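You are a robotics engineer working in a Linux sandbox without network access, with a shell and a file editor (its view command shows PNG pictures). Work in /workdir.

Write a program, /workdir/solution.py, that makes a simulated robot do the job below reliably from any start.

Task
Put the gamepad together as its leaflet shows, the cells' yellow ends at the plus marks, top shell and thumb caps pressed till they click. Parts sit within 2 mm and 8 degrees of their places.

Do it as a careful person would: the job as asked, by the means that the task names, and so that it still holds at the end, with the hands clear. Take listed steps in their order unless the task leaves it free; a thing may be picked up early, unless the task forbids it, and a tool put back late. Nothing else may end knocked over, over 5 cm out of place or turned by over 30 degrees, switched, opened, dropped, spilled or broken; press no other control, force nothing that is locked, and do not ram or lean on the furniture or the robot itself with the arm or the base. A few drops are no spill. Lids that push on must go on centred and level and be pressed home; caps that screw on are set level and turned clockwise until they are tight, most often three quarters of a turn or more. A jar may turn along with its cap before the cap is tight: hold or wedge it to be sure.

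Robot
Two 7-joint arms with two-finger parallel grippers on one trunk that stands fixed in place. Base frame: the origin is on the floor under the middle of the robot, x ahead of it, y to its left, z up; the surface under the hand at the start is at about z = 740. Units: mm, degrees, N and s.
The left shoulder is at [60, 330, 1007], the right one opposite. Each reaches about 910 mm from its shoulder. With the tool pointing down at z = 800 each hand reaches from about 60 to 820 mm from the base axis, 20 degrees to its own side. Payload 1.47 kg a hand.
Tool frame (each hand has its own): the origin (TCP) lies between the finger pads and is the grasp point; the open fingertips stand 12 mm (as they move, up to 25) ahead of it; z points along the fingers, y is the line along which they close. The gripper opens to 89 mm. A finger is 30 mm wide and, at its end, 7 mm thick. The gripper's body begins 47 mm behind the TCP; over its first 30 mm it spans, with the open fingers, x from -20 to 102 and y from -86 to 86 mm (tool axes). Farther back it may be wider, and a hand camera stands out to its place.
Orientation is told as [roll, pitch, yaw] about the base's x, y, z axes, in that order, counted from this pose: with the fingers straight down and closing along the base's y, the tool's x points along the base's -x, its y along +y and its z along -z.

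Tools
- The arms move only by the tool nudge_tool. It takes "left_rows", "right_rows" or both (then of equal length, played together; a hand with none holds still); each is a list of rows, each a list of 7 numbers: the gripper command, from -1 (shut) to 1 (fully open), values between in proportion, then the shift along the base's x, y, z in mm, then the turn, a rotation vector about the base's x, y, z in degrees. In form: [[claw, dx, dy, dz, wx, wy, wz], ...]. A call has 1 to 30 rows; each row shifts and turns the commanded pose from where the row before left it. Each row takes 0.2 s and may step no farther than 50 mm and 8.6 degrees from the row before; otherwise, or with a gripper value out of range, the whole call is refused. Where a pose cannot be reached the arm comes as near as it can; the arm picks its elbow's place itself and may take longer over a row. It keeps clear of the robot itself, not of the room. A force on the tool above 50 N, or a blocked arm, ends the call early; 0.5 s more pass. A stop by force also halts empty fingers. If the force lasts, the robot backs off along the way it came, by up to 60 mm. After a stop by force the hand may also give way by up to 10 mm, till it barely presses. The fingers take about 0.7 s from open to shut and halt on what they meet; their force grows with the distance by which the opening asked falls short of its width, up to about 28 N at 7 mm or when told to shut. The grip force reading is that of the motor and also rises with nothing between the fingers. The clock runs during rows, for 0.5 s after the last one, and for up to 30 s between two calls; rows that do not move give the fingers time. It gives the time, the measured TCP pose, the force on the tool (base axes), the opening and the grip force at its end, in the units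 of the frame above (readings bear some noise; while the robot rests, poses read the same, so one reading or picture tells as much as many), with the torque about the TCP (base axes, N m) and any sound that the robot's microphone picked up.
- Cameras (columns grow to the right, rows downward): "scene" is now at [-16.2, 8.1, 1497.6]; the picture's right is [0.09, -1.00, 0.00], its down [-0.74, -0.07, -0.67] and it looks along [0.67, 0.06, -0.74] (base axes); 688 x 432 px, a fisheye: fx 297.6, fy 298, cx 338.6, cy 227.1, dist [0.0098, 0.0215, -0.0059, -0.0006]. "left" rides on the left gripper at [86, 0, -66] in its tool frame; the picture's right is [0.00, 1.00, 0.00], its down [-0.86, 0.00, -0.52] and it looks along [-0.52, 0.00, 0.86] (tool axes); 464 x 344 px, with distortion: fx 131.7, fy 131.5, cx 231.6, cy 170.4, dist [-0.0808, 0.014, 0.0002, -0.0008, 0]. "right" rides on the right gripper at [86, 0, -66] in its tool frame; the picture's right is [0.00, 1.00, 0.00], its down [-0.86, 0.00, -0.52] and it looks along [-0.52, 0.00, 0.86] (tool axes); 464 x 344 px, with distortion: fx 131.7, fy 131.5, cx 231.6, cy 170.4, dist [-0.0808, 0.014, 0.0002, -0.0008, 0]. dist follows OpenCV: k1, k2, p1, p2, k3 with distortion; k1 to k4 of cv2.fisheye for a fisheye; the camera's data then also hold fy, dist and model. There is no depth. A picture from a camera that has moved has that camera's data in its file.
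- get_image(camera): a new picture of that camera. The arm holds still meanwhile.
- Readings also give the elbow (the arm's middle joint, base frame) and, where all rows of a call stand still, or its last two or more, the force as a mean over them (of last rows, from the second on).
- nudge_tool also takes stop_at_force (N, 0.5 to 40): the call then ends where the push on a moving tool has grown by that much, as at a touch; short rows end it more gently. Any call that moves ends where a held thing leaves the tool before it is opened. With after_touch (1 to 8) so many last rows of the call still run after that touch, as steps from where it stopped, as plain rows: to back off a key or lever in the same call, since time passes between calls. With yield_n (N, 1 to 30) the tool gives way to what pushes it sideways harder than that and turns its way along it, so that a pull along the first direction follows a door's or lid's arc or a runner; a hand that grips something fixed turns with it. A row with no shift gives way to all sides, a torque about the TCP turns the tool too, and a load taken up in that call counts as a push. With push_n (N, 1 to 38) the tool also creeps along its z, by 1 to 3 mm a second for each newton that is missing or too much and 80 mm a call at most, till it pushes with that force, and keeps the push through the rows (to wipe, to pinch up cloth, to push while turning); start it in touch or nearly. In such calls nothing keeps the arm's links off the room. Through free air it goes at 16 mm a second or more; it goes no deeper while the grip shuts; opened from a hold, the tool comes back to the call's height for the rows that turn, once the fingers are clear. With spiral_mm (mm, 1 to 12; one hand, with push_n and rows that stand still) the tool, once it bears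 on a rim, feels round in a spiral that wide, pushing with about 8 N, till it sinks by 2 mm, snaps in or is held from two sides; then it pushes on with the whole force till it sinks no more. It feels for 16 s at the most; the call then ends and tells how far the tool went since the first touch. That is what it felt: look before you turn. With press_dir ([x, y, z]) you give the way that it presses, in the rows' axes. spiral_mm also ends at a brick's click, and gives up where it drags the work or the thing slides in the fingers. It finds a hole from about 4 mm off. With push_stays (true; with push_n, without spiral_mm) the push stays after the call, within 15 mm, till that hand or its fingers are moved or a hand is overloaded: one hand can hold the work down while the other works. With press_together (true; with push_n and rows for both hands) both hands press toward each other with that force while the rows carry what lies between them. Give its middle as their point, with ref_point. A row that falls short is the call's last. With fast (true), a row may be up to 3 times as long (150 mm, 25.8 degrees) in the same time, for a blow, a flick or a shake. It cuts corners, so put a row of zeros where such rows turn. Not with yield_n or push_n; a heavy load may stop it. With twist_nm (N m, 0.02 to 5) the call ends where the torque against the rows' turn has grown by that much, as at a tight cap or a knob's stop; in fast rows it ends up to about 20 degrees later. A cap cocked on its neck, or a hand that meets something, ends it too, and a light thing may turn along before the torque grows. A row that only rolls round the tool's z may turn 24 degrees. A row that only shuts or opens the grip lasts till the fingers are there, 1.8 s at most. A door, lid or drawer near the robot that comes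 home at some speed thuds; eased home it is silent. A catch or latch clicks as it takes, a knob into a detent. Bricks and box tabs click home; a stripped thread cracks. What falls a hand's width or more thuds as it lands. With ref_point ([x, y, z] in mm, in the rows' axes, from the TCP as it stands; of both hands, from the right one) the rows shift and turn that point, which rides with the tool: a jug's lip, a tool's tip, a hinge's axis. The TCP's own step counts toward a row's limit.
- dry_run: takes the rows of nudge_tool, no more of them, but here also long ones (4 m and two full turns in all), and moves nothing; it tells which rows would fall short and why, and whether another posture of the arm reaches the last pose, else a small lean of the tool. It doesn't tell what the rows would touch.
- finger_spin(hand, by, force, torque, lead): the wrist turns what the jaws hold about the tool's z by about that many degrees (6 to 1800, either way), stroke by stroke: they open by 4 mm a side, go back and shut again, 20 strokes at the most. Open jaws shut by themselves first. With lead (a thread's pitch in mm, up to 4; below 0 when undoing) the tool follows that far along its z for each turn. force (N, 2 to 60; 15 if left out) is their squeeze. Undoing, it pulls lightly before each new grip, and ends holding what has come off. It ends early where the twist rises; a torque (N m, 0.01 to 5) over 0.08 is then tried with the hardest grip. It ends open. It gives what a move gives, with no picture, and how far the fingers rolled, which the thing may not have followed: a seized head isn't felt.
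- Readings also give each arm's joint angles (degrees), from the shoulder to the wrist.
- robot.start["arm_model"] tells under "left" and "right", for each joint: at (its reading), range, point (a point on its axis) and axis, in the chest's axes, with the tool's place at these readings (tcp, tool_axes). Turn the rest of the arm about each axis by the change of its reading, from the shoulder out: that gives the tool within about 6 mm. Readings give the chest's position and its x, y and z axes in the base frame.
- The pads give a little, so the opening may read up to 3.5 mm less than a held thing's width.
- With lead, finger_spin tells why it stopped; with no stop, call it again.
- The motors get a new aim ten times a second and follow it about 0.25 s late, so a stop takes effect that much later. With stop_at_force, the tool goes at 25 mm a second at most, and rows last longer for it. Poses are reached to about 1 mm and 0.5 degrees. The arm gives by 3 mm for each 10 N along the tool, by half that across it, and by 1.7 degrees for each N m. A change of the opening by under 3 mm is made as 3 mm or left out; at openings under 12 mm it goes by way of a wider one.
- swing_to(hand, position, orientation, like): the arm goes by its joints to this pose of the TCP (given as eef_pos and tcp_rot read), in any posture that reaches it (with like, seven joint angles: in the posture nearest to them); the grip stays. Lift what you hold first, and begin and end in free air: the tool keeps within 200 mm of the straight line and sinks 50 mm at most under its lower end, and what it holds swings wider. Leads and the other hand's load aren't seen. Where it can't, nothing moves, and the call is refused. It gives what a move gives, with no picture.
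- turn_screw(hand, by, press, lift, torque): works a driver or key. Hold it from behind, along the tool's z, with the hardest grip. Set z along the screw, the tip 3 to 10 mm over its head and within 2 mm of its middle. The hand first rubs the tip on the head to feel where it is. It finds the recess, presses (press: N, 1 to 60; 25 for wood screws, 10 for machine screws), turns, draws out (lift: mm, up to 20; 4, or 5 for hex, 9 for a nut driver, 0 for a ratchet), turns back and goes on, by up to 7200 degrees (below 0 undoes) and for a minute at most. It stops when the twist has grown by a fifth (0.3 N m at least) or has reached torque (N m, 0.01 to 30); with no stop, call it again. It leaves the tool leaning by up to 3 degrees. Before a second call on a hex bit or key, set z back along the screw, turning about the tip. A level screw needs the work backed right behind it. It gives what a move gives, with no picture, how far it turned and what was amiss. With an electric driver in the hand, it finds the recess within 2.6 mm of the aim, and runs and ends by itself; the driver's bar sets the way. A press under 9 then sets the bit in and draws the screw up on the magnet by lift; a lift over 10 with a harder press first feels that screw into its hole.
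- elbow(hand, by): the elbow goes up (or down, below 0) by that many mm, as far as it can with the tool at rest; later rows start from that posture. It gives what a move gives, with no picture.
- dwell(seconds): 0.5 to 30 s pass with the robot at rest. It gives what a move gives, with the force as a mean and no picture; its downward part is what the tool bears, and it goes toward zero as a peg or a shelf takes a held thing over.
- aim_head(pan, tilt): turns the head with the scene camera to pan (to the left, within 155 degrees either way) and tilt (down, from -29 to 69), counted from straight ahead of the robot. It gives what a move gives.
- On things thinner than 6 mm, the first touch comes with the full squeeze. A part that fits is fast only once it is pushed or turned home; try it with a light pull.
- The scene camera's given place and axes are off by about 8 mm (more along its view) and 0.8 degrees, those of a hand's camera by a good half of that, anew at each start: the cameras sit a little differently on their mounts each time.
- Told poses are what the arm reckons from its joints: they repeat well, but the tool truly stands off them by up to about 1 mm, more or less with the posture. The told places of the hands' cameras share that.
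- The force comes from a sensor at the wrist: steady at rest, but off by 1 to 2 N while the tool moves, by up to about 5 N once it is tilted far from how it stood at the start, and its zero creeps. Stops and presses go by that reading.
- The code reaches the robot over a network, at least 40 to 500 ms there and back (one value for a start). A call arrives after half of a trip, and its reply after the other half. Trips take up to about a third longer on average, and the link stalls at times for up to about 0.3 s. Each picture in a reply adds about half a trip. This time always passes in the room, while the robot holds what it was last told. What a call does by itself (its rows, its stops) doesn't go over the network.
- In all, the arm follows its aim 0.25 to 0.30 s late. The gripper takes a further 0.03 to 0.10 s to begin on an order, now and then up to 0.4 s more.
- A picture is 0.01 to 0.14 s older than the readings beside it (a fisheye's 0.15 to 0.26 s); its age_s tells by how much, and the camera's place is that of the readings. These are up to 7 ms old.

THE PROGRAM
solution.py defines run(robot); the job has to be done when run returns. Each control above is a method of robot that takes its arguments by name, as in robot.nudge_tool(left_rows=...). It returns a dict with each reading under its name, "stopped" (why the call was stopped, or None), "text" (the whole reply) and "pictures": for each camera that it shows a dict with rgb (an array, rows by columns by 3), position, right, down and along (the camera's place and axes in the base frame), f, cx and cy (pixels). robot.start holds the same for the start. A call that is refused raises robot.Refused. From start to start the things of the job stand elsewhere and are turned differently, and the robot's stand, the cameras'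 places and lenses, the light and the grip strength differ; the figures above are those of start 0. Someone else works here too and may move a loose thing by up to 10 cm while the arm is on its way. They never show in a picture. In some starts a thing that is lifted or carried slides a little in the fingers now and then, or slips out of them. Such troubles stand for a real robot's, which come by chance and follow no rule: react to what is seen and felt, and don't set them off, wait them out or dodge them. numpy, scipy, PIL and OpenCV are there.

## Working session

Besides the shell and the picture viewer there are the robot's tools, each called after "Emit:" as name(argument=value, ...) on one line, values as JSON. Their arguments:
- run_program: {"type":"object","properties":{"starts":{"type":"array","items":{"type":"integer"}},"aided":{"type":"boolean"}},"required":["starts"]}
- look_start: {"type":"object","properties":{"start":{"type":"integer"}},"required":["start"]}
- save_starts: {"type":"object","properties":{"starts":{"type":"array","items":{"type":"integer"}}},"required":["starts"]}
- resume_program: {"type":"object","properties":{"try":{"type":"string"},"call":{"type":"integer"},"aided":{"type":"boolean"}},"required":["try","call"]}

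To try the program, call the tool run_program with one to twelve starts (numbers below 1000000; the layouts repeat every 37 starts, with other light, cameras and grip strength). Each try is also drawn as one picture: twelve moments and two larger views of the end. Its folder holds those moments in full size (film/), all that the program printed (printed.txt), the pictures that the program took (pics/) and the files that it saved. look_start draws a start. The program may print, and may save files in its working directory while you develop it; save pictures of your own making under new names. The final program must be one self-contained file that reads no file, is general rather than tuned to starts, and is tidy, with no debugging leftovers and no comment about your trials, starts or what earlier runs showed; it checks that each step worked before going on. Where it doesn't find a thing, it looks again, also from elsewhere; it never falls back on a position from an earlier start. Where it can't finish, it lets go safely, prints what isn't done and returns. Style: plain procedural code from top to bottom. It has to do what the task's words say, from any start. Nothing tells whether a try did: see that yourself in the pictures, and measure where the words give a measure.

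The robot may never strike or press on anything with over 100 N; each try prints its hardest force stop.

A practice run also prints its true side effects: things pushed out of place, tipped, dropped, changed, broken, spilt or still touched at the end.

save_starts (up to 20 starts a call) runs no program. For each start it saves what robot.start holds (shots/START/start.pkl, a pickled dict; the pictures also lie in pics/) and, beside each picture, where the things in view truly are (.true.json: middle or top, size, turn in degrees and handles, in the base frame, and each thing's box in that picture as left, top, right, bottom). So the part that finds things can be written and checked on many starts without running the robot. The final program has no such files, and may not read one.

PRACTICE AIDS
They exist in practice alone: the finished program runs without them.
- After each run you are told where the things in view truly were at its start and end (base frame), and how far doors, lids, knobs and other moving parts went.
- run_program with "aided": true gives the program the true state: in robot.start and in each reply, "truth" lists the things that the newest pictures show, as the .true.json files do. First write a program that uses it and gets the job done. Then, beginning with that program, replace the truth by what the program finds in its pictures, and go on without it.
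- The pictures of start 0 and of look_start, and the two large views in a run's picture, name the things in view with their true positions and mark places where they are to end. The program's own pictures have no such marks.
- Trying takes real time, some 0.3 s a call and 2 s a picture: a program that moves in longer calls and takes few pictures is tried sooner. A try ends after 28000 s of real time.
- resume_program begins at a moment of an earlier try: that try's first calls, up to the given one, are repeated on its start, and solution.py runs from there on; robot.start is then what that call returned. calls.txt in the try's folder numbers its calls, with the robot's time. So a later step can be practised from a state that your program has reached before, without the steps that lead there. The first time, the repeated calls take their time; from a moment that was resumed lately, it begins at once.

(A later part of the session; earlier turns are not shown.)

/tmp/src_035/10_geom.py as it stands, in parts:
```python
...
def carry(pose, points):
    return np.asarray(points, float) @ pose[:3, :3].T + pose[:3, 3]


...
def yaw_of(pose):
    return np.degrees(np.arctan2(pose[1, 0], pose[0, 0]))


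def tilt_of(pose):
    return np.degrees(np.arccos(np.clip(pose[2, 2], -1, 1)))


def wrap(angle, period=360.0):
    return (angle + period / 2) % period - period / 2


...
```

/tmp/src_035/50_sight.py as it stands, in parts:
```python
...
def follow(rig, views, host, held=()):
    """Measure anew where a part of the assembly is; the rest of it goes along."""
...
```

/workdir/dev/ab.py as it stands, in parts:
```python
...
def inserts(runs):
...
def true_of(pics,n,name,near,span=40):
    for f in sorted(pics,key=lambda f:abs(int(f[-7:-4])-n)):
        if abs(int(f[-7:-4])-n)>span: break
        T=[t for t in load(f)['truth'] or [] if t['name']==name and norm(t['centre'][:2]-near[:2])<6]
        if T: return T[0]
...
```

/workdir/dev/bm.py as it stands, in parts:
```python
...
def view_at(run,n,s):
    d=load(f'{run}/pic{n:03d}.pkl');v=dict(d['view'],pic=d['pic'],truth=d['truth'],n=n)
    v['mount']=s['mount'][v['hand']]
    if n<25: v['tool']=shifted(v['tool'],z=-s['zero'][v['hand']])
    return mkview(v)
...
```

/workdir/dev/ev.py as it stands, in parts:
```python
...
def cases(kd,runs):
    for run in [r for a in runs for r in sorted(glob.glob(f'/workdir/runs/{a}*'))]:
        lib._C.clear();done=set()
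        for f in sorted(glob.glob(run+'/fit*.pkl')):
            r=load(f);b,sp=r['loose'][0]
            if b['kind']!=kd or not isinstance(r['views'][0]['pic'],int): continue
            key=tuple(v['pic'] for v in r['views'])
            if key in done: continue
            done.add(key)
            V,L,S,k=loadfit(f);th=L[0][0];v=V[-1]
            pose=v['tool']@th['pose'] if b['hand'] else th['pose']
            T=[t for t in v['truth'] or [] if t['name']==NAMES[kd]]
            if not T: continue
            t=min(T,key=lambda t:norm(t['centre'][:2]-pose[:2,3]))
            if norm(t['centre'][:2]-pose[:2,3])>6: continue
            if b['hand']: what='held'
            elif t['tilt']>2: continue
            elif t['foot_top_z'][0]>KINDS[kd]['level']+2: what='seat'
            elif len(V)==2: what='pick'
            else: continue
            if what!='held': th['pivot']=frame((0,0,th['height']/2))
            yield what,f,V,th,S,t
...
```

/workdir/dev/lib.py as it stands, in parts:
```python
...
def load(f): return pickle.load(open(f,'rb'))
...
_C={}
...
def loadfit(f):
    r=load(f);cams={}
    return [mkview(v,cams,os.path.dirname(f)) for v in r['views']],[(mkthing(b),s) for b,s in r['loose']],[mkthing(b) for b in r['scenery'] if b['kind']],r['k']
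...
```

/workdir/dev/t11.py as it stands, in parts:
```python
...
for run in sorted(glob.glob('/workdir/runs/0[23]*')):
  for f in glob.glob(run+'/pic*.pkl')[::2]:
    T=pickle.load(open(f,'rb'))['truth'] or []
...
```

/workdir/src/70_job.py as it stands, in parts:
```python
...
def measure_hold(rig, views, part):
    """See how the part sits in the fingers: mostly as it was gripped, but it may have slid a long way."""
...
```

```bash
cd /workdir; cat dev/capx.py; cat dev/res.py; cat dev/mx.py
```

```text
from types import SimpleNamespace
import glob
def tpose(t): return frame((*t['centre'][:2],t['foot_top_z'][0]),t['yaw'])
def restore(robot,run,fitno,picno):
    rig=SimpleNamespace(robot=robot,reading=robot.start,claw={'left':-0.5,'right':-1.},camera={},built={},aim={},zero={'left':0.,'right':0.},working='right')
    r=pickle.load(open(f'{run}/fit{fitno:03d}.pkl','rb'));p=pickle.load(open(f'{run}/pic{r["views"][0]["pic"]:03d}.pkl','rb'))
    rig.camera['right']=new_camera(p['pic'],r['views'][0]['mount'])
    rig.zero['right']=float([l for l in open(run+'/log.txt') if l.startswith('CAL right')][0].split('(')[-1].split(')')[0])
    for i,b in enumerate([r['loose'][0][0]]+r['scenery']):
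        if not b['hand']: rig.built[b['kind'] if b['kind'] not in rig.built else b['kind']+str(i)]=new_thing(b['kind'],b['pose'])
    for h in SIDE: rig.aim[h]=hand_pose(rig,h)
    return rig
def run(robot):
    s,n=(21,64) if robot.start['right_eef_pos'][1]>0 else (7,67)
    run=f'/workdir/runs/011_start{s}';rig=restore(robot,run,n,0);hand='right'
    caps={21:[(772,-147),(769,-199)],7:[(773,-248),(768,-299)]}[s]
    name,kd,host,pl=STEPS[-1];c=caps[1]
    for k in range(3):
        part=new_thing(kd,frame((*c,744),-93));hst=rig.built[host];place=frame(pl)
        pick(rig,hand,part,hst['pose']@place)
        if opening(rig,hand)>10: break
        grip(rig,hand,28);move(rig,hand,rise(rig,hand,850));v=look(rig,hand);c=min([t['centre'][:2] for t in v['truth'] if 'cap' in t['name']],key=lambda p:p[1])
    host=hst
    for pl in (STEPS[-1][3],STEPS[-2][3]):
      for dx,dy in ((0,0),(-1,1),(1.5,1),(0,-2)):
        place=frame(pl)
        goal=lambda:host['pose']@place@inv(part['pose'])
        travel(rig,hand,shifted(goal(),z=15),20)
        view=look(rig,hand);follow(rig,[view],host,[part]);fit([view],[(part,(0.4,0.3,0.8,1,1.5,0))],scenery(rig,part))
        target=goal();note('TARGET',P(target),P(view['tool']),[(t['centre'],t['yaw'],t['tilt']) for t in view['truth'] if 'cap' in t['name'] or 'stick m' in t['name']])
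        move(rig,hand,shifted(target,dx,dy,10),step=4)
        move(rig,hand,shifted(target,dx,dy,-1),step=1.0,stop_at_force=3)
        b=hand_pose(rig,hand)[:3,3]-target[:3,3];t0=rig.reading['time_s']
        push(rig,hand,5,1.0,spiral_mm=3)
        note('PROBE',b.round(1),(hand_pose(rig,hand)[:3,3]-target[:3,3]).round(1),round(rig.reading['time_s']-t0,1),rig.reading['text'].split('time_s')[0][:300].replace('\n',' '))
        look(rig,hand)
        move(rig,hand,rise(rig,hand,target[2,3]+10),step=4)
def restore(robot,run,call):
    import glob
    run=glob.glob(f'/workdir/runs/{run}*')[0]
    s=pickle.load(open(f'{run}/state{call:03d}.pkl','rb'));_CALLS[0]=call
    rig=SimpleNamespace(robot=robot,reading=robot.start,claw=s['claw'],camera={},built={},aim=s['aim'],zero=s['zero'],working=s['working'],clicked=False,survey=[],knocks=0,spare=s.get('spare') or (s['built']['fixture'][1][0,3]-150,s['built']['fixture'][1][1,3],TABLE))
    for v in s['survey']:
        p=pickle.load(open(f"{run}/pic{v['pic']:03d}.pkl",'rb'))['pic'];h=v['hand']
        if h not in rig.camera: rig.camera[h]=new_camera(p,s['mount'][h])
        rig.survey.append(dict(hand=h,image=balanced(p['rgb']),tool=v['tool'],camera=rig.camera[h],fingers=[],n=v['pic'],width=v['width']))
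    for n,(k,pose) in s['built'].items(): rig.built[n]=new_thing(k,pose)
    return rig
def go_on(rig,count=99):
    for name,kind,host,place in [s for s in STEPS if s[0] not in rig.built][:count]:
        part=put_in(rig,kind,rig.built[host],frame(place))
        if part is None: break
        rig.built[name]=part
    look_down(rig,rig.working,rig.built['lower shell']['pose'][:3,3],170,20)
def run(robot):
    rig=restore(robot,'032_start22',269)
    part,view=locate(rig,'top shell');seat=rig.built['lower shell']['pose']@frame((0,0,RIM))
    pick(rig,part,view,seat,False)
    move(rig,'right',shifted(rig.aim['right'],z=100));move(rig,'right',frame((520,-120,930),90))
    for i in range(2): send(rig,'right',[[0,0,0,5.2,0,0]]*12)
    note(P(hand_pose(rig,'right')))
    for p,y in (((440,20,1030),180),((480,40,990),180),((520,80,1040),90)):
        move(rig,'left',rise(rig,'left',1040));move(rig,'left',frame(p,y));look(rig,'left')
```

```bash
cd /workdir; for r in runs/035_*; do echo == $r; awk '/^STEP top shell/{f=1} /^STEP left cap/{f=0} f' $r/log.txt | grep -v "JUDGE\|SEARCH\|RIVALS\|TRUE" | cut -c1-210 | head -42; done | head -170
```

```text
== runs/035_start23
STEP top shell call 271 t 522.5 real 776
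   fit060 [0.9  0.86] top shell [709.5 50.6 740.0 | 0.0 0.0 87.8] d[-0.0, -0.0, -0.0, 0.0, 0.0, -0.1]
  c277 [694.9 51.7 786.5 | -0.1 0.0 -92.4] F[0.1, 0.0, 0.5] w74.1 {'stop_at_force': 5} 
  c278 [695.0 51.1 768.3 | -0.1 0.0 -92.4] F[0.1, -0.2, 0.7] w74.1 {'stop_at_force': 5} 
  c279 [695.0 51.2 768.5 | 0.0 0.0 -92.4] F[0.0, 0.1, 1.4] w56.4  
   fit061 [0.79] lower shell [529.3 31.2 748.0 | 0.0 0.0 -89.9] d[-1.0, -0.6, 0.0, -0.0, 0.0, 0.1]
   fit062 [0.67] top shell held [1.5 15.8 -28.5 | -0.1 -2.1 -179.4] d[1.2, 0.8, 0.0, -0.1, -2.1, 0.4]
   fit063 [0.67] top shell held [1.4 15.7 -28.6 | -0.1 -2.0 -179.5] d[1.1, 0.7, -0.1, -0.1, -2.0, 0.3]
  c284 [545.5 31.3 791.0 | -1.8 0.2 89.6] F[0.1, 0.3, 1.6] w59.2 {'stop_at_force': 3} stopped in row 18 (left hand): touch
   TOUCH [0.5 0.3] 2.6 -1.5
  c285 [545.2 31.3 790.9 | -1.8 0.2 89.6] F[0.1, -0.2, 0.6] w64.5  
   fit064 [0.75] top shell [531.0 30.6 759.8 | 0.0 0.0 -90.6] d[0.6, 1.7, 0.0, 0.0, 0.0, -0.6]
  c290 [544.5 30.7 808.1 | -0.1 0.0 89.9] F[0.2, -0.1, 1.0] w0.0 {'stop_at_force': 3} stopped in row 9 (left hand): touch
   PROBE 2.0
  c291 [544.3 30.7 806.2 | -0.3 -0.6 90.0] F[-5.4, 3.4, 22.3] w0.0 {'push_n': 22} heard: snap 
  c293 [544.3 30.8 806.7 | 0.0 -0.3 90.1] F[-1.3, 1.1, 2.9] w0.0 {'stop_at_force': 3} stopped in row 3 (left hand): touch
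   PROBE 0.6
== runs/035_start28
STEP top shell call 275 t 572.1 real 851
   fit061 [0.91 0.88] top shell [727.3 -66.6 740.0 | 0.0 0.0 -105.6] d[-0.1, -0.0, -0.0, 0.0, 0.0, -0.1]
  c280 [740.8 -72.7 787.7 | 3.8 -0.9 74.5] F[-0.2, 0.1, 0.3] w74.1 {'stop_at_force': 5} 
  c281 [740.8 -72.5 768.9 | 3.8 -0.9 74.5] F[-0.3, 0.3, 0.2] w74.1 {'stop_at_force': 5} 
  c282 [740.9 -73.0 769.4 | 3.9 -1.3 74.5] F[-0.9, 0.5, 4.0] w56.2  
   fit062 [0.64] lower shell [579.9 -69.3 748.1 | -0.0 0.0 -89.6] d[-0.6, -0.2, 0.0, -0.0, -0.0, -0.3]
   fit063 [0.6] top shell held [2.6 15.2 -29.6 | 0.2 1.9 -179.6] d[1.8, 0.2, -0.1, 0.0, -2.2, 0.5]
   fit064 [0.6] top shell held [2.4 15.1 -29.8 | -0.1 2.2 -179.7] d[1.7, 0.1, -0.3, -0.3, -1.9, 0.4]
  c287 [595.3 -72.9 799.0 | 2.5 0.1 89.8] F[-0.4, -0.1, 0.7] w59.3 {'stop_at_force': 3} stopped in row 13 (right hand): touch
   TOUCH [ 0.2 -0.5] 9.5 -1.5
  c289 [594.4 -71.4 793.0 | 2.3 -0.1 89.9] F[-0.2, 0.2, 0.7] w59.3 {'stop_at_force': 3} stopped in row 12 (right hand): touch
   TOUCH [-0.7  1. ] 3.5 -1.5
  c290 [594.1 -71.6 792.8 | 2.1 0.4 89.9] F[-0.2, 0.3, 0.2] w64.2  
   fit065 [0.74] top shell [580.0 -69.4 759.8 | 0.0 0.0 -89.8] d[0.1, 0.0, -0.0, 0.0, 0.0, -0.1]
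  c295 [595.3 -68.8 807.8 | 0.2 0.0 -90.0] F[-0.4, 0.1, 0.9] w0.0 {'stop_at_force': 3} stopped in row 12 (right hand): touch
   PROBE 1.7
  c296 [595.9 -68.5 806.2 | 0.4 -0.8 -90.0] F[-5.3, -2.0, 21.4] w0.0 {'push_n': 22} heard: snap 
  c298 [596.6 -67.8 806.5 | 0.0 0.0 -89.8] F[-1.6, -0.6, 3.0] w0.0 {'stop_at_force': 3} stopped in row 3 (right hand): touch
   PROBE 0.4
== runs/035_start29
STEP top shell call 275 t 544.0 real 800
   fit060 [0.91 0.85] top shell [686.1 -58.4 740.0 | 0.0 0.0 -0.5] d[0.1, -0.2, -0.0, 0.0, 0.0, -0.2]
  c280 [686.0 -42.9 787.1 | -0.0 -0.3 179.7] F[-0.1, 0.6, -0.2] w74.2 {'stop_at_force': 5} 
  c281 [686.2 -43.3 767.3 | 0.0 0.1 179.2] F[-0.1, 0.5, -0.1] w74.2 {'stop_at_force': 5} 
  c282 [686.9 -43.2 769.1 | 0.1 -0.0 179.2] F[-0.4, -0.1, 1.5] w56.5  
   fit061 [0.7] lower shell [529.2 -68.4 748.0 | 0.0 0.0 -90.3] d[-0.6, -0.7, 0.0, -0.0, 0.0, -0.5]
   fit062 [0.68] top shell held [1.1 15.0 -29.5 | -0.9 -1.5 -179.8] d[0.2, 0.2, -0.2, -1.0, -1.5, -0.1]
   fit063 [0.67] top shell held [0.8 14.8 -29.6 | -1.2 -1.2 -179.9] d[-0.0, 0.1, -0.2, -1.3, -1.2, -0.2]
  c287 [545.5 -68.1 790.9 | -1.0 1.1 89.4] F[-0.4, 0.4, 0.4] w59.0 {'stop_at_force': 3} stopped in row 18 (right hand): touch
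   TOUCH [0.8 0.2] 1.8 -1.5
  c288 [544.7 -68.4 790.9 | -1.0 1.1 89.4] F[-0.1, 0.4, -0.2] w64.4  
   fit064 [0.74] top shell [530.1 -68.7 759.8 | 0.0 0.0 -90.8] d[0.3, 0.9, 0.0, 0.0, 0.0, -0.5]
  c293 [544.6 -67.4 808.3 | 0.1 0.2 -89.9] F[-0.1, 0.3, 0.1] w0.0 {'stop_at_force': 3} stopped in row 10 (right hand): touch
   PROBE 2.2
  c294 [544.8 -67.1 806.4 | 0.4 -0.4 -89.7] F[-5.2, -2.5, 21.6] w0.0 {'push_n': 22} heard: snap 
  c296 [545.0 -66.9 806.9 | 0.3 -0.3 -89.9] F[-2.0, -0.9, 3.3] w0.0 {'stop_at_force': 3} stopped in row 4 (right hand): touch
   PROBE 0.8
== runs/035_start31
STEP top shell call 267 t 524.2 real 779
   fit060 [0.91 0.86] top shell [720.0 24.8 740.0 | 0.0 0.0 -114.6] d[0.0, -0.1, -0.0, 0.0, 0.0, -0.1]
  c273 [732.1 18.8 790.2 | -2.2 -4.5 65.2] F[0.0, 0.0, -0.4] w73.9 {'stop_at_force': 5} 
  c274 [732.1 19.2 771.2 | -2.2 -4.6 65.3] F[0.3, 0.1, -0.2] w73.9 {'stop_at_force': 5} 
  c275 [732.4 19.3 771.7 | -2.3 -4.7 65.3] F[0.2, 0.2, -0.1] w57.2  
   fit061 [0.74] lower shell [579.5 29.5 748.0 | 0.0 0.0 -89.9] d[-0.1, -0.9, 0.0, -0.0, 0.0, -0.3]
   fit062 [0.62] top shell held [1.8 16.7 -29.5 | 5.5 -3.3 -179.5] d[1.3, 0.8, 0.7, 0.2, -3.3, 0.3]
   fit063 [0.62] top shell held [1.7 16.6 -29.8 | 5.3 -3.0 -179.6] d[1.3, 0.7, 0.6, 0.1, -3.0, 0.1]
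  c280 [593.9 29.5 795.5 | -3.1 -5.4 89.9] F[0.4, 0.3, 0.4] w60.0 {'stop_at_force': 3} stopped in row 16 (left hand): touch
   TOUCH [ 0.6 -0.3] 4.5 -1.5
  c282 [593.1 30.1 795.8 | -3.1 -5.4 89.9] F[0.4, 0.2, 0.6] w60.0 {'stop_at_force': 3} stopped in row 6 (left hand): touch
   TOUCH [-0.2  0.3] 4.8 -1.5
  c284 [592.6 29.2 795.1 | -2.7 -4.9 89.5] F[0.8, 0.6, 0.1] w60.0 {'stop_at_force': 3} stopped in row 7 (left hand): touch
   TOUCH [-0.7 -0.6] 4.1 -1.5
  c286 [593.7 30.8 795.5 | -3.1 -5.5 89.5] F[0.2, -0.1, 0.5] w60.0 {'stop_at_force': 3} stopped in row 6 (left hand): touch
   TOUCH [0.4 1. ] 4.5 -1.5
  c288 [593.7 28.8 795.0 | -2.9 -5.5 90.1] F[0.5, 1.7, 0.3] w60.0 {'stop_at_force': 3} stopped in row 7 (left hand): touch
   TOUCH [ 0.4 -1. ] 4.0 -1.5
  c290 [592.0 29.7 795.7 | -3.4 -5.0 89.6] F[0.5, 0.1, 0.3] w60.0 {'stop_at_force': 3} stopped in row 6 (left hand): touch
   TOUCH [-1.3 -0.1] 4.7 -1.5
  c292 [592.2 31.1 795.2 | -2.8 -5.5 89.6] F[0.3, 0.2, 0.4] w60.0 {'stop_at_force': 3} stopped in row 7 (left hand): touch
   TOUCH [-1.1  1.3] 4.2 -1.5
  c294 [594.8 30.1 795.3 | -2.9 -5.5 89.6] F[0.1, 0.2, 0.5] w60.0 {'stop_at_force': 3} stopped in row 7 (left hand): touch
   TOUCH [1.5 0.3] 4.3 -1.5
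  c296 [593.2 29.0 795.4 | -3.1 -5.2 90.2] F[0.7, 1.9, -0.3] w60.0 {'stop_at_force': 3} stopped in row 6 (left hand): touch
   TOUCH [-0.1 -0.8] 4.4 -1.5
   fit064 [0.48] lower shell [580.4 27.5 748.0 | -0.0 -0.0 -88.7] d[2.0, 0.8, 0.0, 0.0, -0.0, 1.2]
   fit065 [0.66] top shell held [0.0 16.3 -28.7 | 5.1 -0.8 180.0] d[-1.2, -0.2, 1.2, -0.2, 2.3, -0.3]
   fit066 [0.66] top shell held [0.1 16.3 -28.6 | 5.2 -0.8 -180.0] d[-1.2, -0.2, 1.2, -0.1, 2.3, -0.3]
  c300 [594.7 27.4 798.6 | -0.4 -5.3 91.3] F[0.0, 0.3, 0.2] w60.0 {'stop_at_force': 3} stopped in row 15 (left hand): touch
   TOUCH [ 0.6 -1.2] 8.8 -1.5
  c302 [594.6 29.8 793.0 | -0.9 -4.8 91.0] F[-0.9, 2.0, -0.5] w60.0 {'stop_at_force': 3} stopped in row 10 (left hand): touch
   TOUCH [0.5 1.2] 3.2 -1.5
  c303 [594.9 28.6 794.3 | -1.0 -4.8 91.0] F[0.4, 0.3, -0.3] w64.8  
   fit067 [0.67] top shell [582.4 29.0 759.8 | 0.0 0.0 -88.6] d[-1.4, 2.0, -0.0, 0.0, 0.0, 0.0]
  c308 [595.8 27.5 808.5 | 0.0 0.0 90.1] F[0.2, 0.3, 0.0] w0.0 {'stop_at_force': 3} stopped in row 11 (left hand): touch
   PROBE 2.4
  c309 [596.5 27.0 806.9 | -0.2 -0.6 90.1] F[-5.7, 4.4, 22.1] w0.0 {'push_n': 22} 
  c311 [598.2 25.7 808.2 | -0.0 -0.1 90.0] F[-3.7, 2.2, 5.0] w0.0 {'stop_at_force': 3} stopped in row 5 (left hand): touch
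   PROBE 2.1
  c312 [599.8 25.2 807.1 | -0.4 -0.7 90.0] F[-4.6, 4.1, 27.3] w0.0 {'push_n': 26.4} 
  c314 [600.2 24.5 807.9 | -0.3 -0.4 89.9] F[-2.6, 1.6, 4.4] w0.0 {'stop_at_force': 3} stopped in row 5 (left hand): touch
== runs/035_start32
STEP top shell call 341 t 631.3 real 959
   fit070 [0.92 0.87] top shell [706.1 -81.6 740.0 | 0.0 0.0 -89.7] d[0.1, 0.2, -0.0, 0.0, 0.0, 0.1]
  c346 [722.0 -81.8 786.7 | 0.0 -0.1 -89.7] F[0.5, -0.5, 0.0] w74.0 {'stop_at_force': 5} 
  c347 [721.1 -81.8 767.9 | 0.0 -0.2 -89.7] F[0.5, -0.6, 0.5] w74.0 {'stop_at_force': 5} 
  c348 [721.1 -82.2 768.5 | 0.0 -0.1 -89.7] F[0.3, -0.3, 0.5] w56.4  
   fit071 [0.79] lower shell [530.4 -71.0 748.0 | -0.1 0.0 -90.0] d[-0.2, 0.5, -0.0, -0.0, -0.1, -0.1]
   fit072 [0.74] top shell held [1.0 -15.2 -30.2 | 0.4 -0.6 -0.4] d[1.7, -0.3, -1.5, 0.5, -0.6, -0.5]
   fit073 [0.74] top shell held [0.8 -15.0 -30.3 | 0.8 -0.3 -0.2] d[1.5, -0.1, -1.5, 0.9, -0.3, -0.3]
  c353 [546.4 -70.8 790.1 | 0.4 0.7 -89.7] F[0.3, -0.9, 0.7] w59.2 {'stop_at_force': 3} stopped in row 18 (right hand): touch
   TOUCH [ 0.6 -0.1] 0.3 -1.5
  c354 [546.4 -70.8 790.1 | 0.4 0.7 -89.7] F[0.3, -1.0, 0.5] w64.4  
   fit074 [0.75] top shell [532.2 -70.2 759.8 | 0.0 0.0 -89.7] d[-0.9, 1.8, -0.0, 0.0, 0.0, 0.2]
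  c359 [545.6 -71.3 808.4 | 0.1 0.1 -90.2] F[0.4, -0.5, 0.9] w0.0 {'stop_at_force': 3} stopped in row 9 (right hand): touch
   PROBE 2.3
  c360 [546.7 -70.9 807.2 | 0.2 -0.7 -90.2] F[-2.1, -2.5, 21.9] w0.0 {'push_n': 22} 
  c362 [548.4 -69.8 808.0 | -0.2 -0.4 -89.7] F[-0.3, -0.8, 3.6] w0.0 {'stop_at_force': 3} stopped in row 5 (right hand): touch
   PROBE 1.9
  c363 [549.4 -69.7 807.0 | -0.1 -0.8 -89.8] F[-3.2, -2.8, 26.9] w0.0 {'push_n': 26.4} 
  c365 [550.0 -69.3 808.0 | -0.1 0.0 -90.2] F[-1.0, -0.6, 4.0] w0.0 {'stop_at_force': 3} stopped in row 2 (right hand): touch
   PROBE 1.9
  c366 [550.5 -69.0 806.7 | -0.2 -0.9 -90.3] F[-5.9, -7.4, 31.8] w0.0 {'push_n': 31.679999999999996} 
  c368 [550.0 -69.0 808.1 | -0.1 -0.7 -90.1] F[-1.6, -1.2, 5.3] w0.0 {'stop_at_force': 3} stopped in row 5 (right hand): touch
   PROBE 2.0
  c369 [550.6 -68.9 806.9 | -0.0 -1.4 -90.2] F[-9.9, -3.5, 32.7] w0.0 {'push_n': 31.9} 
  c371 [550.0 -68.8 808.2 | -0.0 -0.8 -90.2] F[-2.6, -1.3, 5.8] w0.0 {'stop_at_force': 3} stopped in row 5 (right hand): touch
   PROBE 2.1
  c372 [551.0 -68.7 807.0 | -0.1 -1.3 -90.3] F[-9.9, -7.0, 30.3] w0.0 {'push_n': 31.9} 
  c374 [550.1 -68.6 808.3 | 0.0 -0.9 -90.0] F[-2.8, -1.5, 5.9] w0.0 {'stop_at_force': 3} stopped in row 4 (right hand): touch
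   NOTE fetch [547.3 -70.1 781.8 | 0.0 0.0 -89.7] 59 59
  c378 [547.8 -70.2 780.2 | 0.2 -0.1 -89.7] F[0.5, -0.7, 0.5] w73.6 {'stop_at_force': 4} 
  c379 [546.7 -69.6 780.7 | 0.1 0.0 -89.5] F[-2.8, -0.3, 1.9] w59.2  
  c382 [396.5 -69.2 761.3 | 0.3 0.0 -89.6] F[0.3, -0.4, 0.7] w59.2 {'stop_at_force': 3} stopped in row 10 (right hand): touch
  c383 [396.4 -69.2 761.3 | 0.2 0.0 -89.6] F[0.4, -0.5, 0.6] w64.0  
   NOTE rejected
   fit075 [0.89 0.9 ] top shell [380.8 -68.7 740.5 | 0.3 -0.8 -89.9] d[0.2, 0.1, -19.3, 0.8, 0.3, 0.1]
   fit076 [0.89 0.9 ] top shell [380.8 -68.7 740.5 | 0.3 -0.8 -89.9] d[0.2, 0.1, 0.5, 0.8, 0.3, 0.1]
   CONFIRM f75 ok q0 381 -69 751 -90/1 1.6 1.6
   fit077 [0.89 0.83] top shell [380.7 -68.8 740.0 | 0.0 0.0 -90.0] d[-0.0, 0.1, -0.0, 0.0, 0.0, -0.1]
  c391 [395.3 -68.1 787.5 | 0.1 -0.1 -89.8] F[0.5, -0.6, 0.4] w74.0 {'stop_at_force': 5} 
  c392 [395.3 -68.9 768.3 | 0.1 0.0 -89.8] F[0.6, -0.8, 0.5] w74.0 {'stop_at_force': 5} 
  c393 [395.7 -68.4 768.9 | 0.1 -0.1 -89.8] F[0.4, -0.5, 4.0] w56.4  
   fit078 [0.75] lower shell [531.3 -70.3 748.0 | -0.0 0.0 -89.9] d[-0.8, 0.9, 0.0, -0.0, -0.0, 0.1]
== runs/035_start33
STEP top shell call 279 t 526.3 real 791
   fit061 [0.9  0.86] top shell [737.9 -42.8 740.0 | 0.0 0.0 173.2] d[-0.0, 0.3, -0.0, 0.0, 0.0, -0.1]
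  c284 [726.4 -55.5 787.4 | -0.1 -0.2 173.4] F[-0.1, -1.0, -0.1] w73.9 {'stop_at_force': 5} 
  c285 [726.5 -57.1 767.8 | -0.1 -0.2 173.3] F[0.0, -1.1, -0.1] w73.9 {'stop_at_force': 5} 
  c286 [726.3 -56.5 768.4 | -0.1 -0.2 173.4] F[0.6, -0.7, 0.3] w56.4  
   fit062 [0.72] lower shell [579.8 -19.4 748.0 | -0.0 -0.0 -88.6] d[-1.5, -1.6, 0.0, 0.0, -0.0, 1.1]
   fit063 [0.67] top shell held [-9.4 -14.5 -30.2 | 0.2 -1.7 -0.4] d[0.2, 0.4, -1.5, 0.3, -1.5, -0.2]
   fit064 [0.67] top shell held [-9.4 -14.5 -30.1 | 0.2 -1.7 -0.4] d[0.2, 0.4, -1.4, 0.3, -1.5, -0.2]
  c291 [595.2 -29.6 794.1 | 1.7 0.2 -88.2] F[0.1, -0.5, 1.1] w59.3 {'stop_at_force': 3} stopped in row 17 (right hand): touch
   TOUCH [0.5 0.1] 4.5 -1.5
  c293 [593.9 -30.1 794.1 | 1.8 -0.1 -88.2] F[0.3, -0.5, 0.5] w59.3 {'stop_at_force': 3} stopped in row 7 (right hand): touch
   TOUCH [-0.8 -0.4] 4.5 -1.5
  c295 [594.0 -28.6 795.0 | 1.7 0.9 -88.2] F[0.5, -0.6, 0.1] w59.3 {'stop_at_force': 3} stopped in row 4 (right hand): touch
   TOUCH [-0.7  1.1] 5.4 -1.5
  c297 [595.9 -30.2 793.3 | 1.9 0.2 -88.2] F[0.0, -0.9, 1.1] w59.3 {'stop_at_force': 3} stopped in row 9 (right hand): touch
   TOUCH [ 1.2 -0.5] 3.7 -1.5
  c298 [594.9 -30.5 793.2 | 1.4 0.0 -88.1] F[0.2, -0.6, 0.1] w64.3  
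   fit065 [0.62] top shell [581.3 -19.7 759.8 | 0.0 0.0 -87.4] d[0.3, 1.5, -0.0, 0.0, 0.0, 1.3]
  c303 [594.7 -19.6 810.2 | -0.2 0.1 -90.2] F[0.1, -0.8, 0.7] w0.0 {'stop_at_force': 3} stopped in row 9 (right hand): touch
   PROBE 4.1
  c304 [598.1 -19.3 809.3 | 0.8 -1.2 -90.4] F[-0.6, -3.3, 21.9] w0.0 {'push_n': 22} 
  c306 [598.8 -19.1 809.6 | 0.8 -1.1 -90.1] F[-1.8, -1.2, 3.0] w0.0 {'stop_at_force': 3} stopped in row 6 (right hand): touch
   PROBE 3.5
  c307 [600.0 -19.0 809.0 | 1.6 -2.3 -90.1] F[-3.7, -3.9, 26.6] w0.0 {'push_n': 26.4} 
  c309 [600.8 -18.5 809.8 | 0.8 -0.7 -90.1] F[-1.8, -1.9, 3.9] w0.0 {'stop_at_force': 3} stopped in row 4 (right hand): touch
   PROBE 3.7
  c310 [601.9 -18.0 808.6 | 1.3 -1.6 -90.1] F[-8.5, -9.7, 32.0] w0.0 {'push_n': 31.679999999999996} 
```

```bash
cd /workdir/dev; export OMP_NUM_THREADS=1 OPENBLAS_NUM_THREADS=1; cat > ts.py <<'E'
# top shell: true offset from the lower shell at the inspection, and the outcome of the presses
from ev import *
import re
for run in [r for a in sys.argv[1:] for r in sorted(glob.glob(f'/workdir/runs/{a}*'))]:
    if not os.path.exists(run+'/log.txt'): continue
    lib._C.clear()
    blk=[b for b in open(run+'/log.txt').read().split('STEP ') if b.startswith('top shell')]
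    if not blk: continue
    L=blk[0].split('\n');pics=sorted(glob.glob(run+'/pic*.pkl'))
    for i,l in enumerate(L):
        if 'PROBE' in l and not any('PROBE' in x for x in L[i-4:i]):
            fl=[x for x in L[:i] if x.strip().startswith('fit')][-1]
            rec=pickle.load(open(f"{run}/{fl.split()[0]}.pkl",'rb'));n=rec['views'][0]['pic']
            T=load(f'{run}/pic{n:03d}.pkl')['truth'] or []
            ts=[t for t in T if t['name']=='top shell'];ls=[t for t in T if t['name']=='lower shell']
            if not ls:
                for f in pics[::-1]:
                    if int(f[-7:-4])<n:
                        ls=[t for t in load(f)['truth'] or [] if t['name']=='lower shell']
                        if ls: break
            pr=[];sn=0
            for x in L[i:]:
                if 'PROBE' in x: pr.append(float(x.split()[1]))
                if 'snap' in x: sn=len(pr);break
                if 'fit' in x or 'fetch' in x: break
            tc=[x for x in L[:i] if 'TOUCH' in x][-1].split('TOUCH')[1]
            s=f"{np.round(np.subtract(ts[0]['centre'],ls[0]['centre']),1)} yaw {wrap(ts[0]['yaw']-ls[0]['yaw']):.1f} tilt {ts[0]['tilt']} z {ts[0]['foot_top_z']}" if ts and ls else '-'
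            print(run[14:],'SNAP%d'%sn if sn else 'no   ',pr[0],s,'|',fl.split('d[')[-1],tc)
E
python3 ts.py 02 03 2>&1 | cut -c1-170
```

```text
020_start13 SNAP1 2.0 [ 0.  0. 14.] yaw -1.0 tilt 0 z [761.0, 784.0] | 0.3, 1.6, 2.4, 0.6, -0.1, -1.4]  [1.2 0.4] 3.7 -1.2
020_start17 SNAP1 1.7 [ 0.  0. 14.] yaw 0.0 tilt 0 z [761.0, 784.0] | 0.7, 0.3, 2.7, 0.3, 0.0, 0.4]  [-0.8  1.2] 3.7 -1.2
020_start21 SNAP1 1.3 [ 0. -1. 14.] yaw 1.0 tilt 0 z [761.0, 784.0] | 0.2, 0.4, 1.7, 0.4, 0.6, 0.6]  [ 0.1 -0.3] 1.8 -1.2
020_start25 SNAP1 2.0 [ 0. -1. 14.] yaw 1.0 tilt 0 z [761.0, 784.0] | -0.2, 0.1, 2.5, 0.4, 0.1, 0.2]  [0.7 0.2] 3.3 -1.2
020_start30 no    2.8 [ 0.  0. 15.] yaw 1.0 tilt 1 z [761.0, 785.0] | -0.7, 0.5, 3.3, 0.1, -0.2, 0.3]  [ 0.4 -0.5] 1.1 -1.2
020_start30 SNAP1 2.2 [ 0.  0. 14.] yaw 0.0 tilt 0 z [761.0, 784.0] | 0.2, 0.2, 2.8, 0.3, -0.1, -0.1]  [ 0.2 -0.2] 3.6 -1.2
026_start41 SNAP1 1.9 [ 0. -1. 14.] yaw 0.0 tilt 0 z [761.0, 784.0] | 0.8, 0.5, -0.0, 0.0, 0.0, -0.1]  [0.3 0.3] 2.5 -1.5
026_start54 SNAP3 1.9 [ 0.  1. 15.] yaw -1.0 tilt 0 z [761.0, 784.0] | -0.3, 0.9, -0.0, 0.0, 0.0, -1.2]  [-0.6 -0.7] 3.4 -1.5
027_start5 SNAP1 1.8 [ 0. -1. 14.] yaw 1.0 tilt 0 z [761.0, 784.0] | 1.6, 1.2, -0.0, 0.0, 0.0, 0.9]  [0.8 0.3] 2.4 -1.5
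027_start50 SNAP1 2.1 [ 0.  0. 14.] yaw 0.0 tilt 0 z [761.0, 784.0] | 0.3, -0.7, -0.0, 0.0, 0.0, -1.2]  [ 1.2 -0.2] 3.8 -1.5
027_start6 SNAP1 1.7 [ 0.  0. 14.] yaw 0.0 tilt 0 z [761.0, 784.0] | 0.5, 1.5, -0.0, 0.0, 0.0, 0.6]  [0.4 0.2] 2.8 -1.5
029_start12 SNAP1 1.8 [ 0.  0. 14.] yaw 0.0 tilt 0 z [761.0, 784.0] | -1.2, 0.2, -0.0, 0.0, 0.0, -0.1]  [0.2 0.5] 0.2 -1.5
029_start8 no    1.9 [ 0.  0. 15.] yaw 1.0 tilt 1 z [761.0, 785.0] | -0.6, 0.5, -0.0, 0.0, 0.0, 0.5]  [ 0.1 -0.4] -0.0 -1.5
029_start8 no    1.9 [ 0.  0. 15.] yaw 1.0 tilt 1 z [761.0, 785.0] | -0.1, 0.8, 0.0, 0.0, 0.0, 0.4]  [ 0.2 -0.7] 0.6 -1.5
029_start8 SNAP1 1.5 [ 0.  0. 14.] yaw 1.0 tilt 0 z [761.0, 784.0] | -0.3, 1.3, -0.0, 0.0, 0.0, 0.2]  [ 0.1 -0.2] -0.6 -1.5
030_start15 SNAP1 1.9 [ 1.  0. 14.] yaw 0.0 tilt 0 z [761.0, 784.0] | 1.3, 1.3, -0.0, 0.0, 0.0, -0.5]  [ 0.6 -0.1] 2.7 -1.5
030_start18 SNAP1 1.8 [ 0.  0. 14.] yaw 0.0 tilt 0 z [761.0, 784.0] | -0.3, 0.7, -0.0, 0.0, 0.0, -0.2]  [-0.2 -0. ] 1.6 -1.5
031_start16 SNAP1 1.9 [ 0.  0. 14.] yaw -1.0 tilt 0 z [761.0, 784.0] | 0.2, 1.4, -0.0, 0.0, 0.0, -0.9]  [-0.   0.8] 3.3 -1.5
031_start19 SNAP1 1.6 [ 0.  0. 14.] yaw -1.0 tilt 0 z [761.0, 784.0] | 0.9, 1.2, 0.0, 0.0, 0.0, -0.8]  [0.2 0.4] 2.0 -1.5
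032_start22 SNAP1 1.6 [ 0. -1. 14.] yaw 1.0 tilt 0 z [761.0, 784.0] | 0.5, 1.6, -0.0, 0.0, 0.0, 0.7]  [ 0.5 -0.6] 3.4 -1.5
032_start24 SNAP1 1.8 [ 0.  0. 15.] yaw 1.0 tilt 0 z [761.0, 784.0] | 0.7, 0.4, -0.0, 0.0, 0.0, 0.3]  [ 0.4 -0.2] 1.1 -1.5
032_start26 SNAP2 2.0 [ 0.  0. 15.] yaw 1.0 tilt 0 z [761.0, 784.0] | 0.3, 0.1, -0.0, 0.0, 0.0, 1.3]  [-0.1  0.5] 3.4 -1.5
032_start27 no    2.5 [ 0.  0. 15.] yaw 2.0 tilt 1 z [761.0, 785.0] | -1.0, 1.0, -0.0, 0.0, 0.0, 1.0]  [0.3 0.4] 1.2 -1.5
032_start27 SNAP1 1.8 [ 0.  0. 14.] yaw 0.0 tilt 0 z [761.0, 784.0] | -1.2, 1.9, -0.0, 0.0, 0.0, -0.0]  [0.8 0.3] -0.2 -1.5
032_start28 SNAP1 1.6 [ 0.  0. 14.] yaw -1.0 tilt 0 z [761.0, 784.0] | 1.1, 2.0, -0.0, 0.0, 0.0, 0.4]  [0.7 0.7] 2.0 -1.5
033_start22 SNAP1 1.8 [-1.  0. 14.] yaw 0.0 tilt 0 z [761.0, 784.0] | 1.2, 1.2, -0.0, 0.0, 0.0, 0.8]  [0.5 0.2] 3.3 -1.5
033_start22 no    0.3 [-1.  0. 14.] yaw 0.0 tilt 0 z [761.0, 784.0] | 1.2, 1.2, -0.0, 0.0, 0.0, 0.8]  [0.5 0.2] 3.3 -1.5
035_start23 SNAP1 2.0 [ 0.  0. 14.] yaw -1.0 tilt 0 z [761.0, 784.0] | 0.6, 1.7, 0.0, 0.0, 0.0, -0.6]  [0.5 0.3] 2.6 -1.5
035_start28 SNAP1 1.7 [ 0.  0. 14.] yaw 0.0 tilt 0 z [761.0, 784.0] | 0.1, 0.0, -0.0, 0.0, 0.0, -0.1]  [-0.7  1. ] 3.5 -1.5
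035_start29 SNAP1 2.2 [ 0.  0. 14.] yaw -1.0 tilt 0 z [761.0, 784.0] | 0.3, 0.9, 0.0, 0.0, 0.0, -0.5]  [0.8 0.2] 1.8 -1.5
035_start31 no    2.4 [ 0. -1. 15.] yaw 1.0 tilt 1 z [761.0, 785.0] | -1.4, 2.0, -0.0, 0.0, 0.0, 0.0]  [0.5 1.2] 3.2 -1.5
035_start31 SNAP1 1.5 [-1.  0. 14.] yaw 0.0 tilt 0 z [761.0, 784.0] | -0.1, 0.8, 0.0, 0.0, 0.0, -0.6]  [ 0.5 -0.6] 2.4 -1.5
035_start32 no    2.3 [ 1.  0. 15.] yaw 0.0 tilt 1 z [761.0, 785.0] | -0.9, 1.8, -0.0, 0.0, 0.0, 0.2]  [ 0.6 -0.1] 0.3 -1.5
035_start32 SNAP1 1.6 [ 0.  0. 14.] yaw 0.0 tilt 0 z [761.0, 784.0] | -0.6, -0.6, -0.0, 0.0, 0.0, 0.1]  [-1.   0.1] 1.1 -1.5
035_start33 no    4.1 [-1.  0. 16.] yaw 2.0 tilt 2 z [760.0, 788.0] | 0.3, 1.5, -0.0, 0.0, 0.0, 1.3]  [ 1.2 -0.5] 3.7 -1.5
035_start33 SNAP1 1.7 [ 0. -1. 14.] yaw 1.0 tilt 0 z [761.0, 784.0] | 0.4, -0.1, -0.0, 0.0, 0.0, 0.0]  [ 0.6 -0.9] -0.3 -1.5
```

```bash
cd /workdir/dev; export OMP_NUM_THREADS=1 OPENBLAS_NUM_THREADS=1; cat > th.py <<'E'
# top shell held: estimates against truth
from ab import *
for run,name,f,pics in inserts(sys.argv[1:]):
    if name!='top shell': continue
    try: V,L,S,k=loadfit(f)
    except Exception as e: continue
    host=L[0][0];part=[s for s in S if s['hand']][0];v=V[0]
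    rig=SimpleNamespace(built={i:s for i,s in enumerate([host]+[s for s in S if not s['hand']])})
    tp=true_of(pics,v['n'],'top shell',(v['tool']@part['pose'])[:3,3],0);th=true_of(pics,v['n'],'lower shell',host['pose'][:3,3],40)
    if not tp or not th: print(run,'-');continue
    def err():
        pp=v['tool']@part['pose'];X=v['tool'][:3,:3].T
        c=carry(pp,(0,0,0));z=carry(pp,part['mesh']['points'])[:,2]
        return np.r_[(X@(tp['centre']-carry(pp,(0,0,part['height']/2)))),wrap(tp['yaw']-yaw_of(pp)),tilt_of(pp)].round(1),np.r_[(X@(th['centre']-host['pose'][:3,3]))[:2],wrap(th['yaw']-yaw_of(host['pose']))].round(1)
    a=err();follow(rig,V,host,[part]);measure_hold(rig,V,part);b=err()
    print(run[14:],v['hand'][0],'tilt',tp['tilt'],'part',a[0],b[0],'host',a[1],b[1])
E
python3 th.py 026 027 029 03 2>&1 | cut -c1-190
```

```text
026_start41 r tilt 0 part [-0.9  0.5 -0.8  0.7  0.2] [-2.4 -0.1  0.4  0.2  1.8] host [-0.1 -2.5  0. ] [ 0.4 -3.5  0.3]
026_start54 l tilt 0 part [-0.9 -0.  -0.3  0.2  0.2] [-1.5 -0.3  0.8 -0.2  2.3] host [-0.4  0.9 -0.7] [-0.6 -0.5 -0.2]
027_start5 r tilt 0 part [ 0.1  0.4  0.6 -0.4  0.2] [-1.  -0.   1.  -0.7  2. ] host [-0.9  1.2 -0.3] [-0.4 -0.2  0.4]
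027_start50 r tilt 0 part [-0.3 -0.4  0.1  0.5  0.2] [-0.5 -1.  -0.  -0.2  2.9] host [-1.   0.7 -0.5] [-1.   0.7 -0.5]
027_start6 r tilt 0 part [0.7 0.7 0.4 0.5 0.1] [-0.2  0.5  0.5  0.4  2.2] host [0.2 0.9 0.7] [0.6 0.4 0.8]
029_start12 l tilt 0 part [-0.3  0.3  0.6 -0.2  0.2] [-1.   0.6  1.9  0.1  0.5] host [ 0.6 -0.7 -0.2] [-0.5  0.2 -0.6]
029_start8 r tilt 0 part [ 1.3 -0.1  0.1 -0.5  0.1] [ 0.6 -0.2  1.7 -0.2  0.3] host [ 0.2 -0.3 -0.4] [ 0.1  0.5 -0.6]
030_start15 l tilt 0 part [-1.   0.9  0.2 -0.3  0.1] [-1.1  0.6  0.6 -0.4  2.1] host [-0.1  0.8 -0.2] [-0.6  0.6 -0.5]
030_start18 r tilt 0 part [ 0.5 -0.2 -0.2 -0.2  0.2] [ 0.3 -0.1  0.8  0.2  1.3] host [-0.3 -0.5 -0. ] [-0.3 -0.5 -0. ]
031_start16 r tilt 0 part [-1.   0.4  0.1  0.2  0.1] [-0.6  0.3  1.5  0.6  1.3] host [ 0.3 -0.2  0.1] [0.6 0.3 0.1]
031_start19 l tilt 0 part [0.6 0.5 0.3 0.  0. ] [-0.5  0.5  1.1 -0.1  1.7] host [-0.1  0.2  0. ] [-0.2  0.2  0.3]
032_start22 r tilt 0 part [1.3 1.5 0.5 0.4 0.2] [-1.4  1.3 -0.5  0.6  3.3] host [ 0.3 -2.1 -0.7] [ 0.1 -2.9  0.3]
032_start24 r tilt 0 part [0.1 0.7 0.3 0.1 0.2] [-0.4  0.8  0.6  0.3  0.4] host [ 1.9 -0.2 -0.9] [ 2.5 -0.2 -0.5]
032_start26 l tilt 0 part [-0.6  0.5  0.6  0.   0.1] [-1.2  0.3  0.9 -0.1  2.2] host [-0.3 -0.1 -0.9] [0.  0.  0.2]
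032_start27 r tilt 0 part [-0.8 -0.2  0.4 -0.2  0.1] [-1.  -0.2  1.6  0.4  1.4] host [ 0.  -1.4 -0.2] [-0.9 -1.  -0.1]
032_start28 r tilt 0 part [ 0.8 -0.2 -0.4  0.6  0.3] [-1.3 -0.4  0.3  0.2  1.1] host [ 0.8  0.9 -0.5] [ 0.5 -0.4 -0.5]
033_start22 r tilt 1 part [0.4 1.  0.9 0.1 0.2] [-0.9  0.7  0.1  0.5  2.3] host [ 0.2 -2.  -0.7] [ 0.3 -2.7  0.3]
035_start23 l tilt 0 part [-0.7 -0.7  0.3 -0.2  0.2] [-1.7 -1.4  0.4 -0.5  2.2] host [ 0.8 -0.1 -0. ] [-0.1 -0.7 -0.1]
035_start28 r tilt 0 part [-1.  -0.1 -0.8  0.5  0.3] [-2.5 -0.2 -0.4  0.1  2.2] host [ 0.7 -0.9 -0.6] [ 0.1 -1.1 -0.4]
035_start29 r tilt 0 part [-1.9 -0.3  0.4 -0.4  0.1] [-1.9 -0.3  1.  -0.2  1.7] host [ 0.  -0.  -0.2] [-0.6 -0.8  0.3]
035_start31 l tilt 0 part [-0.4  0.7  0.1  0.3  0.1] [-1.7 -0.  -0.5 -0.1  2.8] host [-0.4 -0.5 -0.4] [-0.6 -1.4 -0.1]
035_start32 r tilt 0 part [ 0.1  0.1  0.  -0.3  0. ] [-1.4  0.2  1.8 -0.1  1. ] host [-1.2  0.1 -0.1] [-1.  -0.4 -0. ]
035_start33 r tilt 0 part [-0.5  0.1 -0.3 -0.4  0. ] [-0.6 -0.4  1.5 -0.2  1.5] host [-0.9 -0.3 -0.2] [ 0.6  1.2 -1.4]
```

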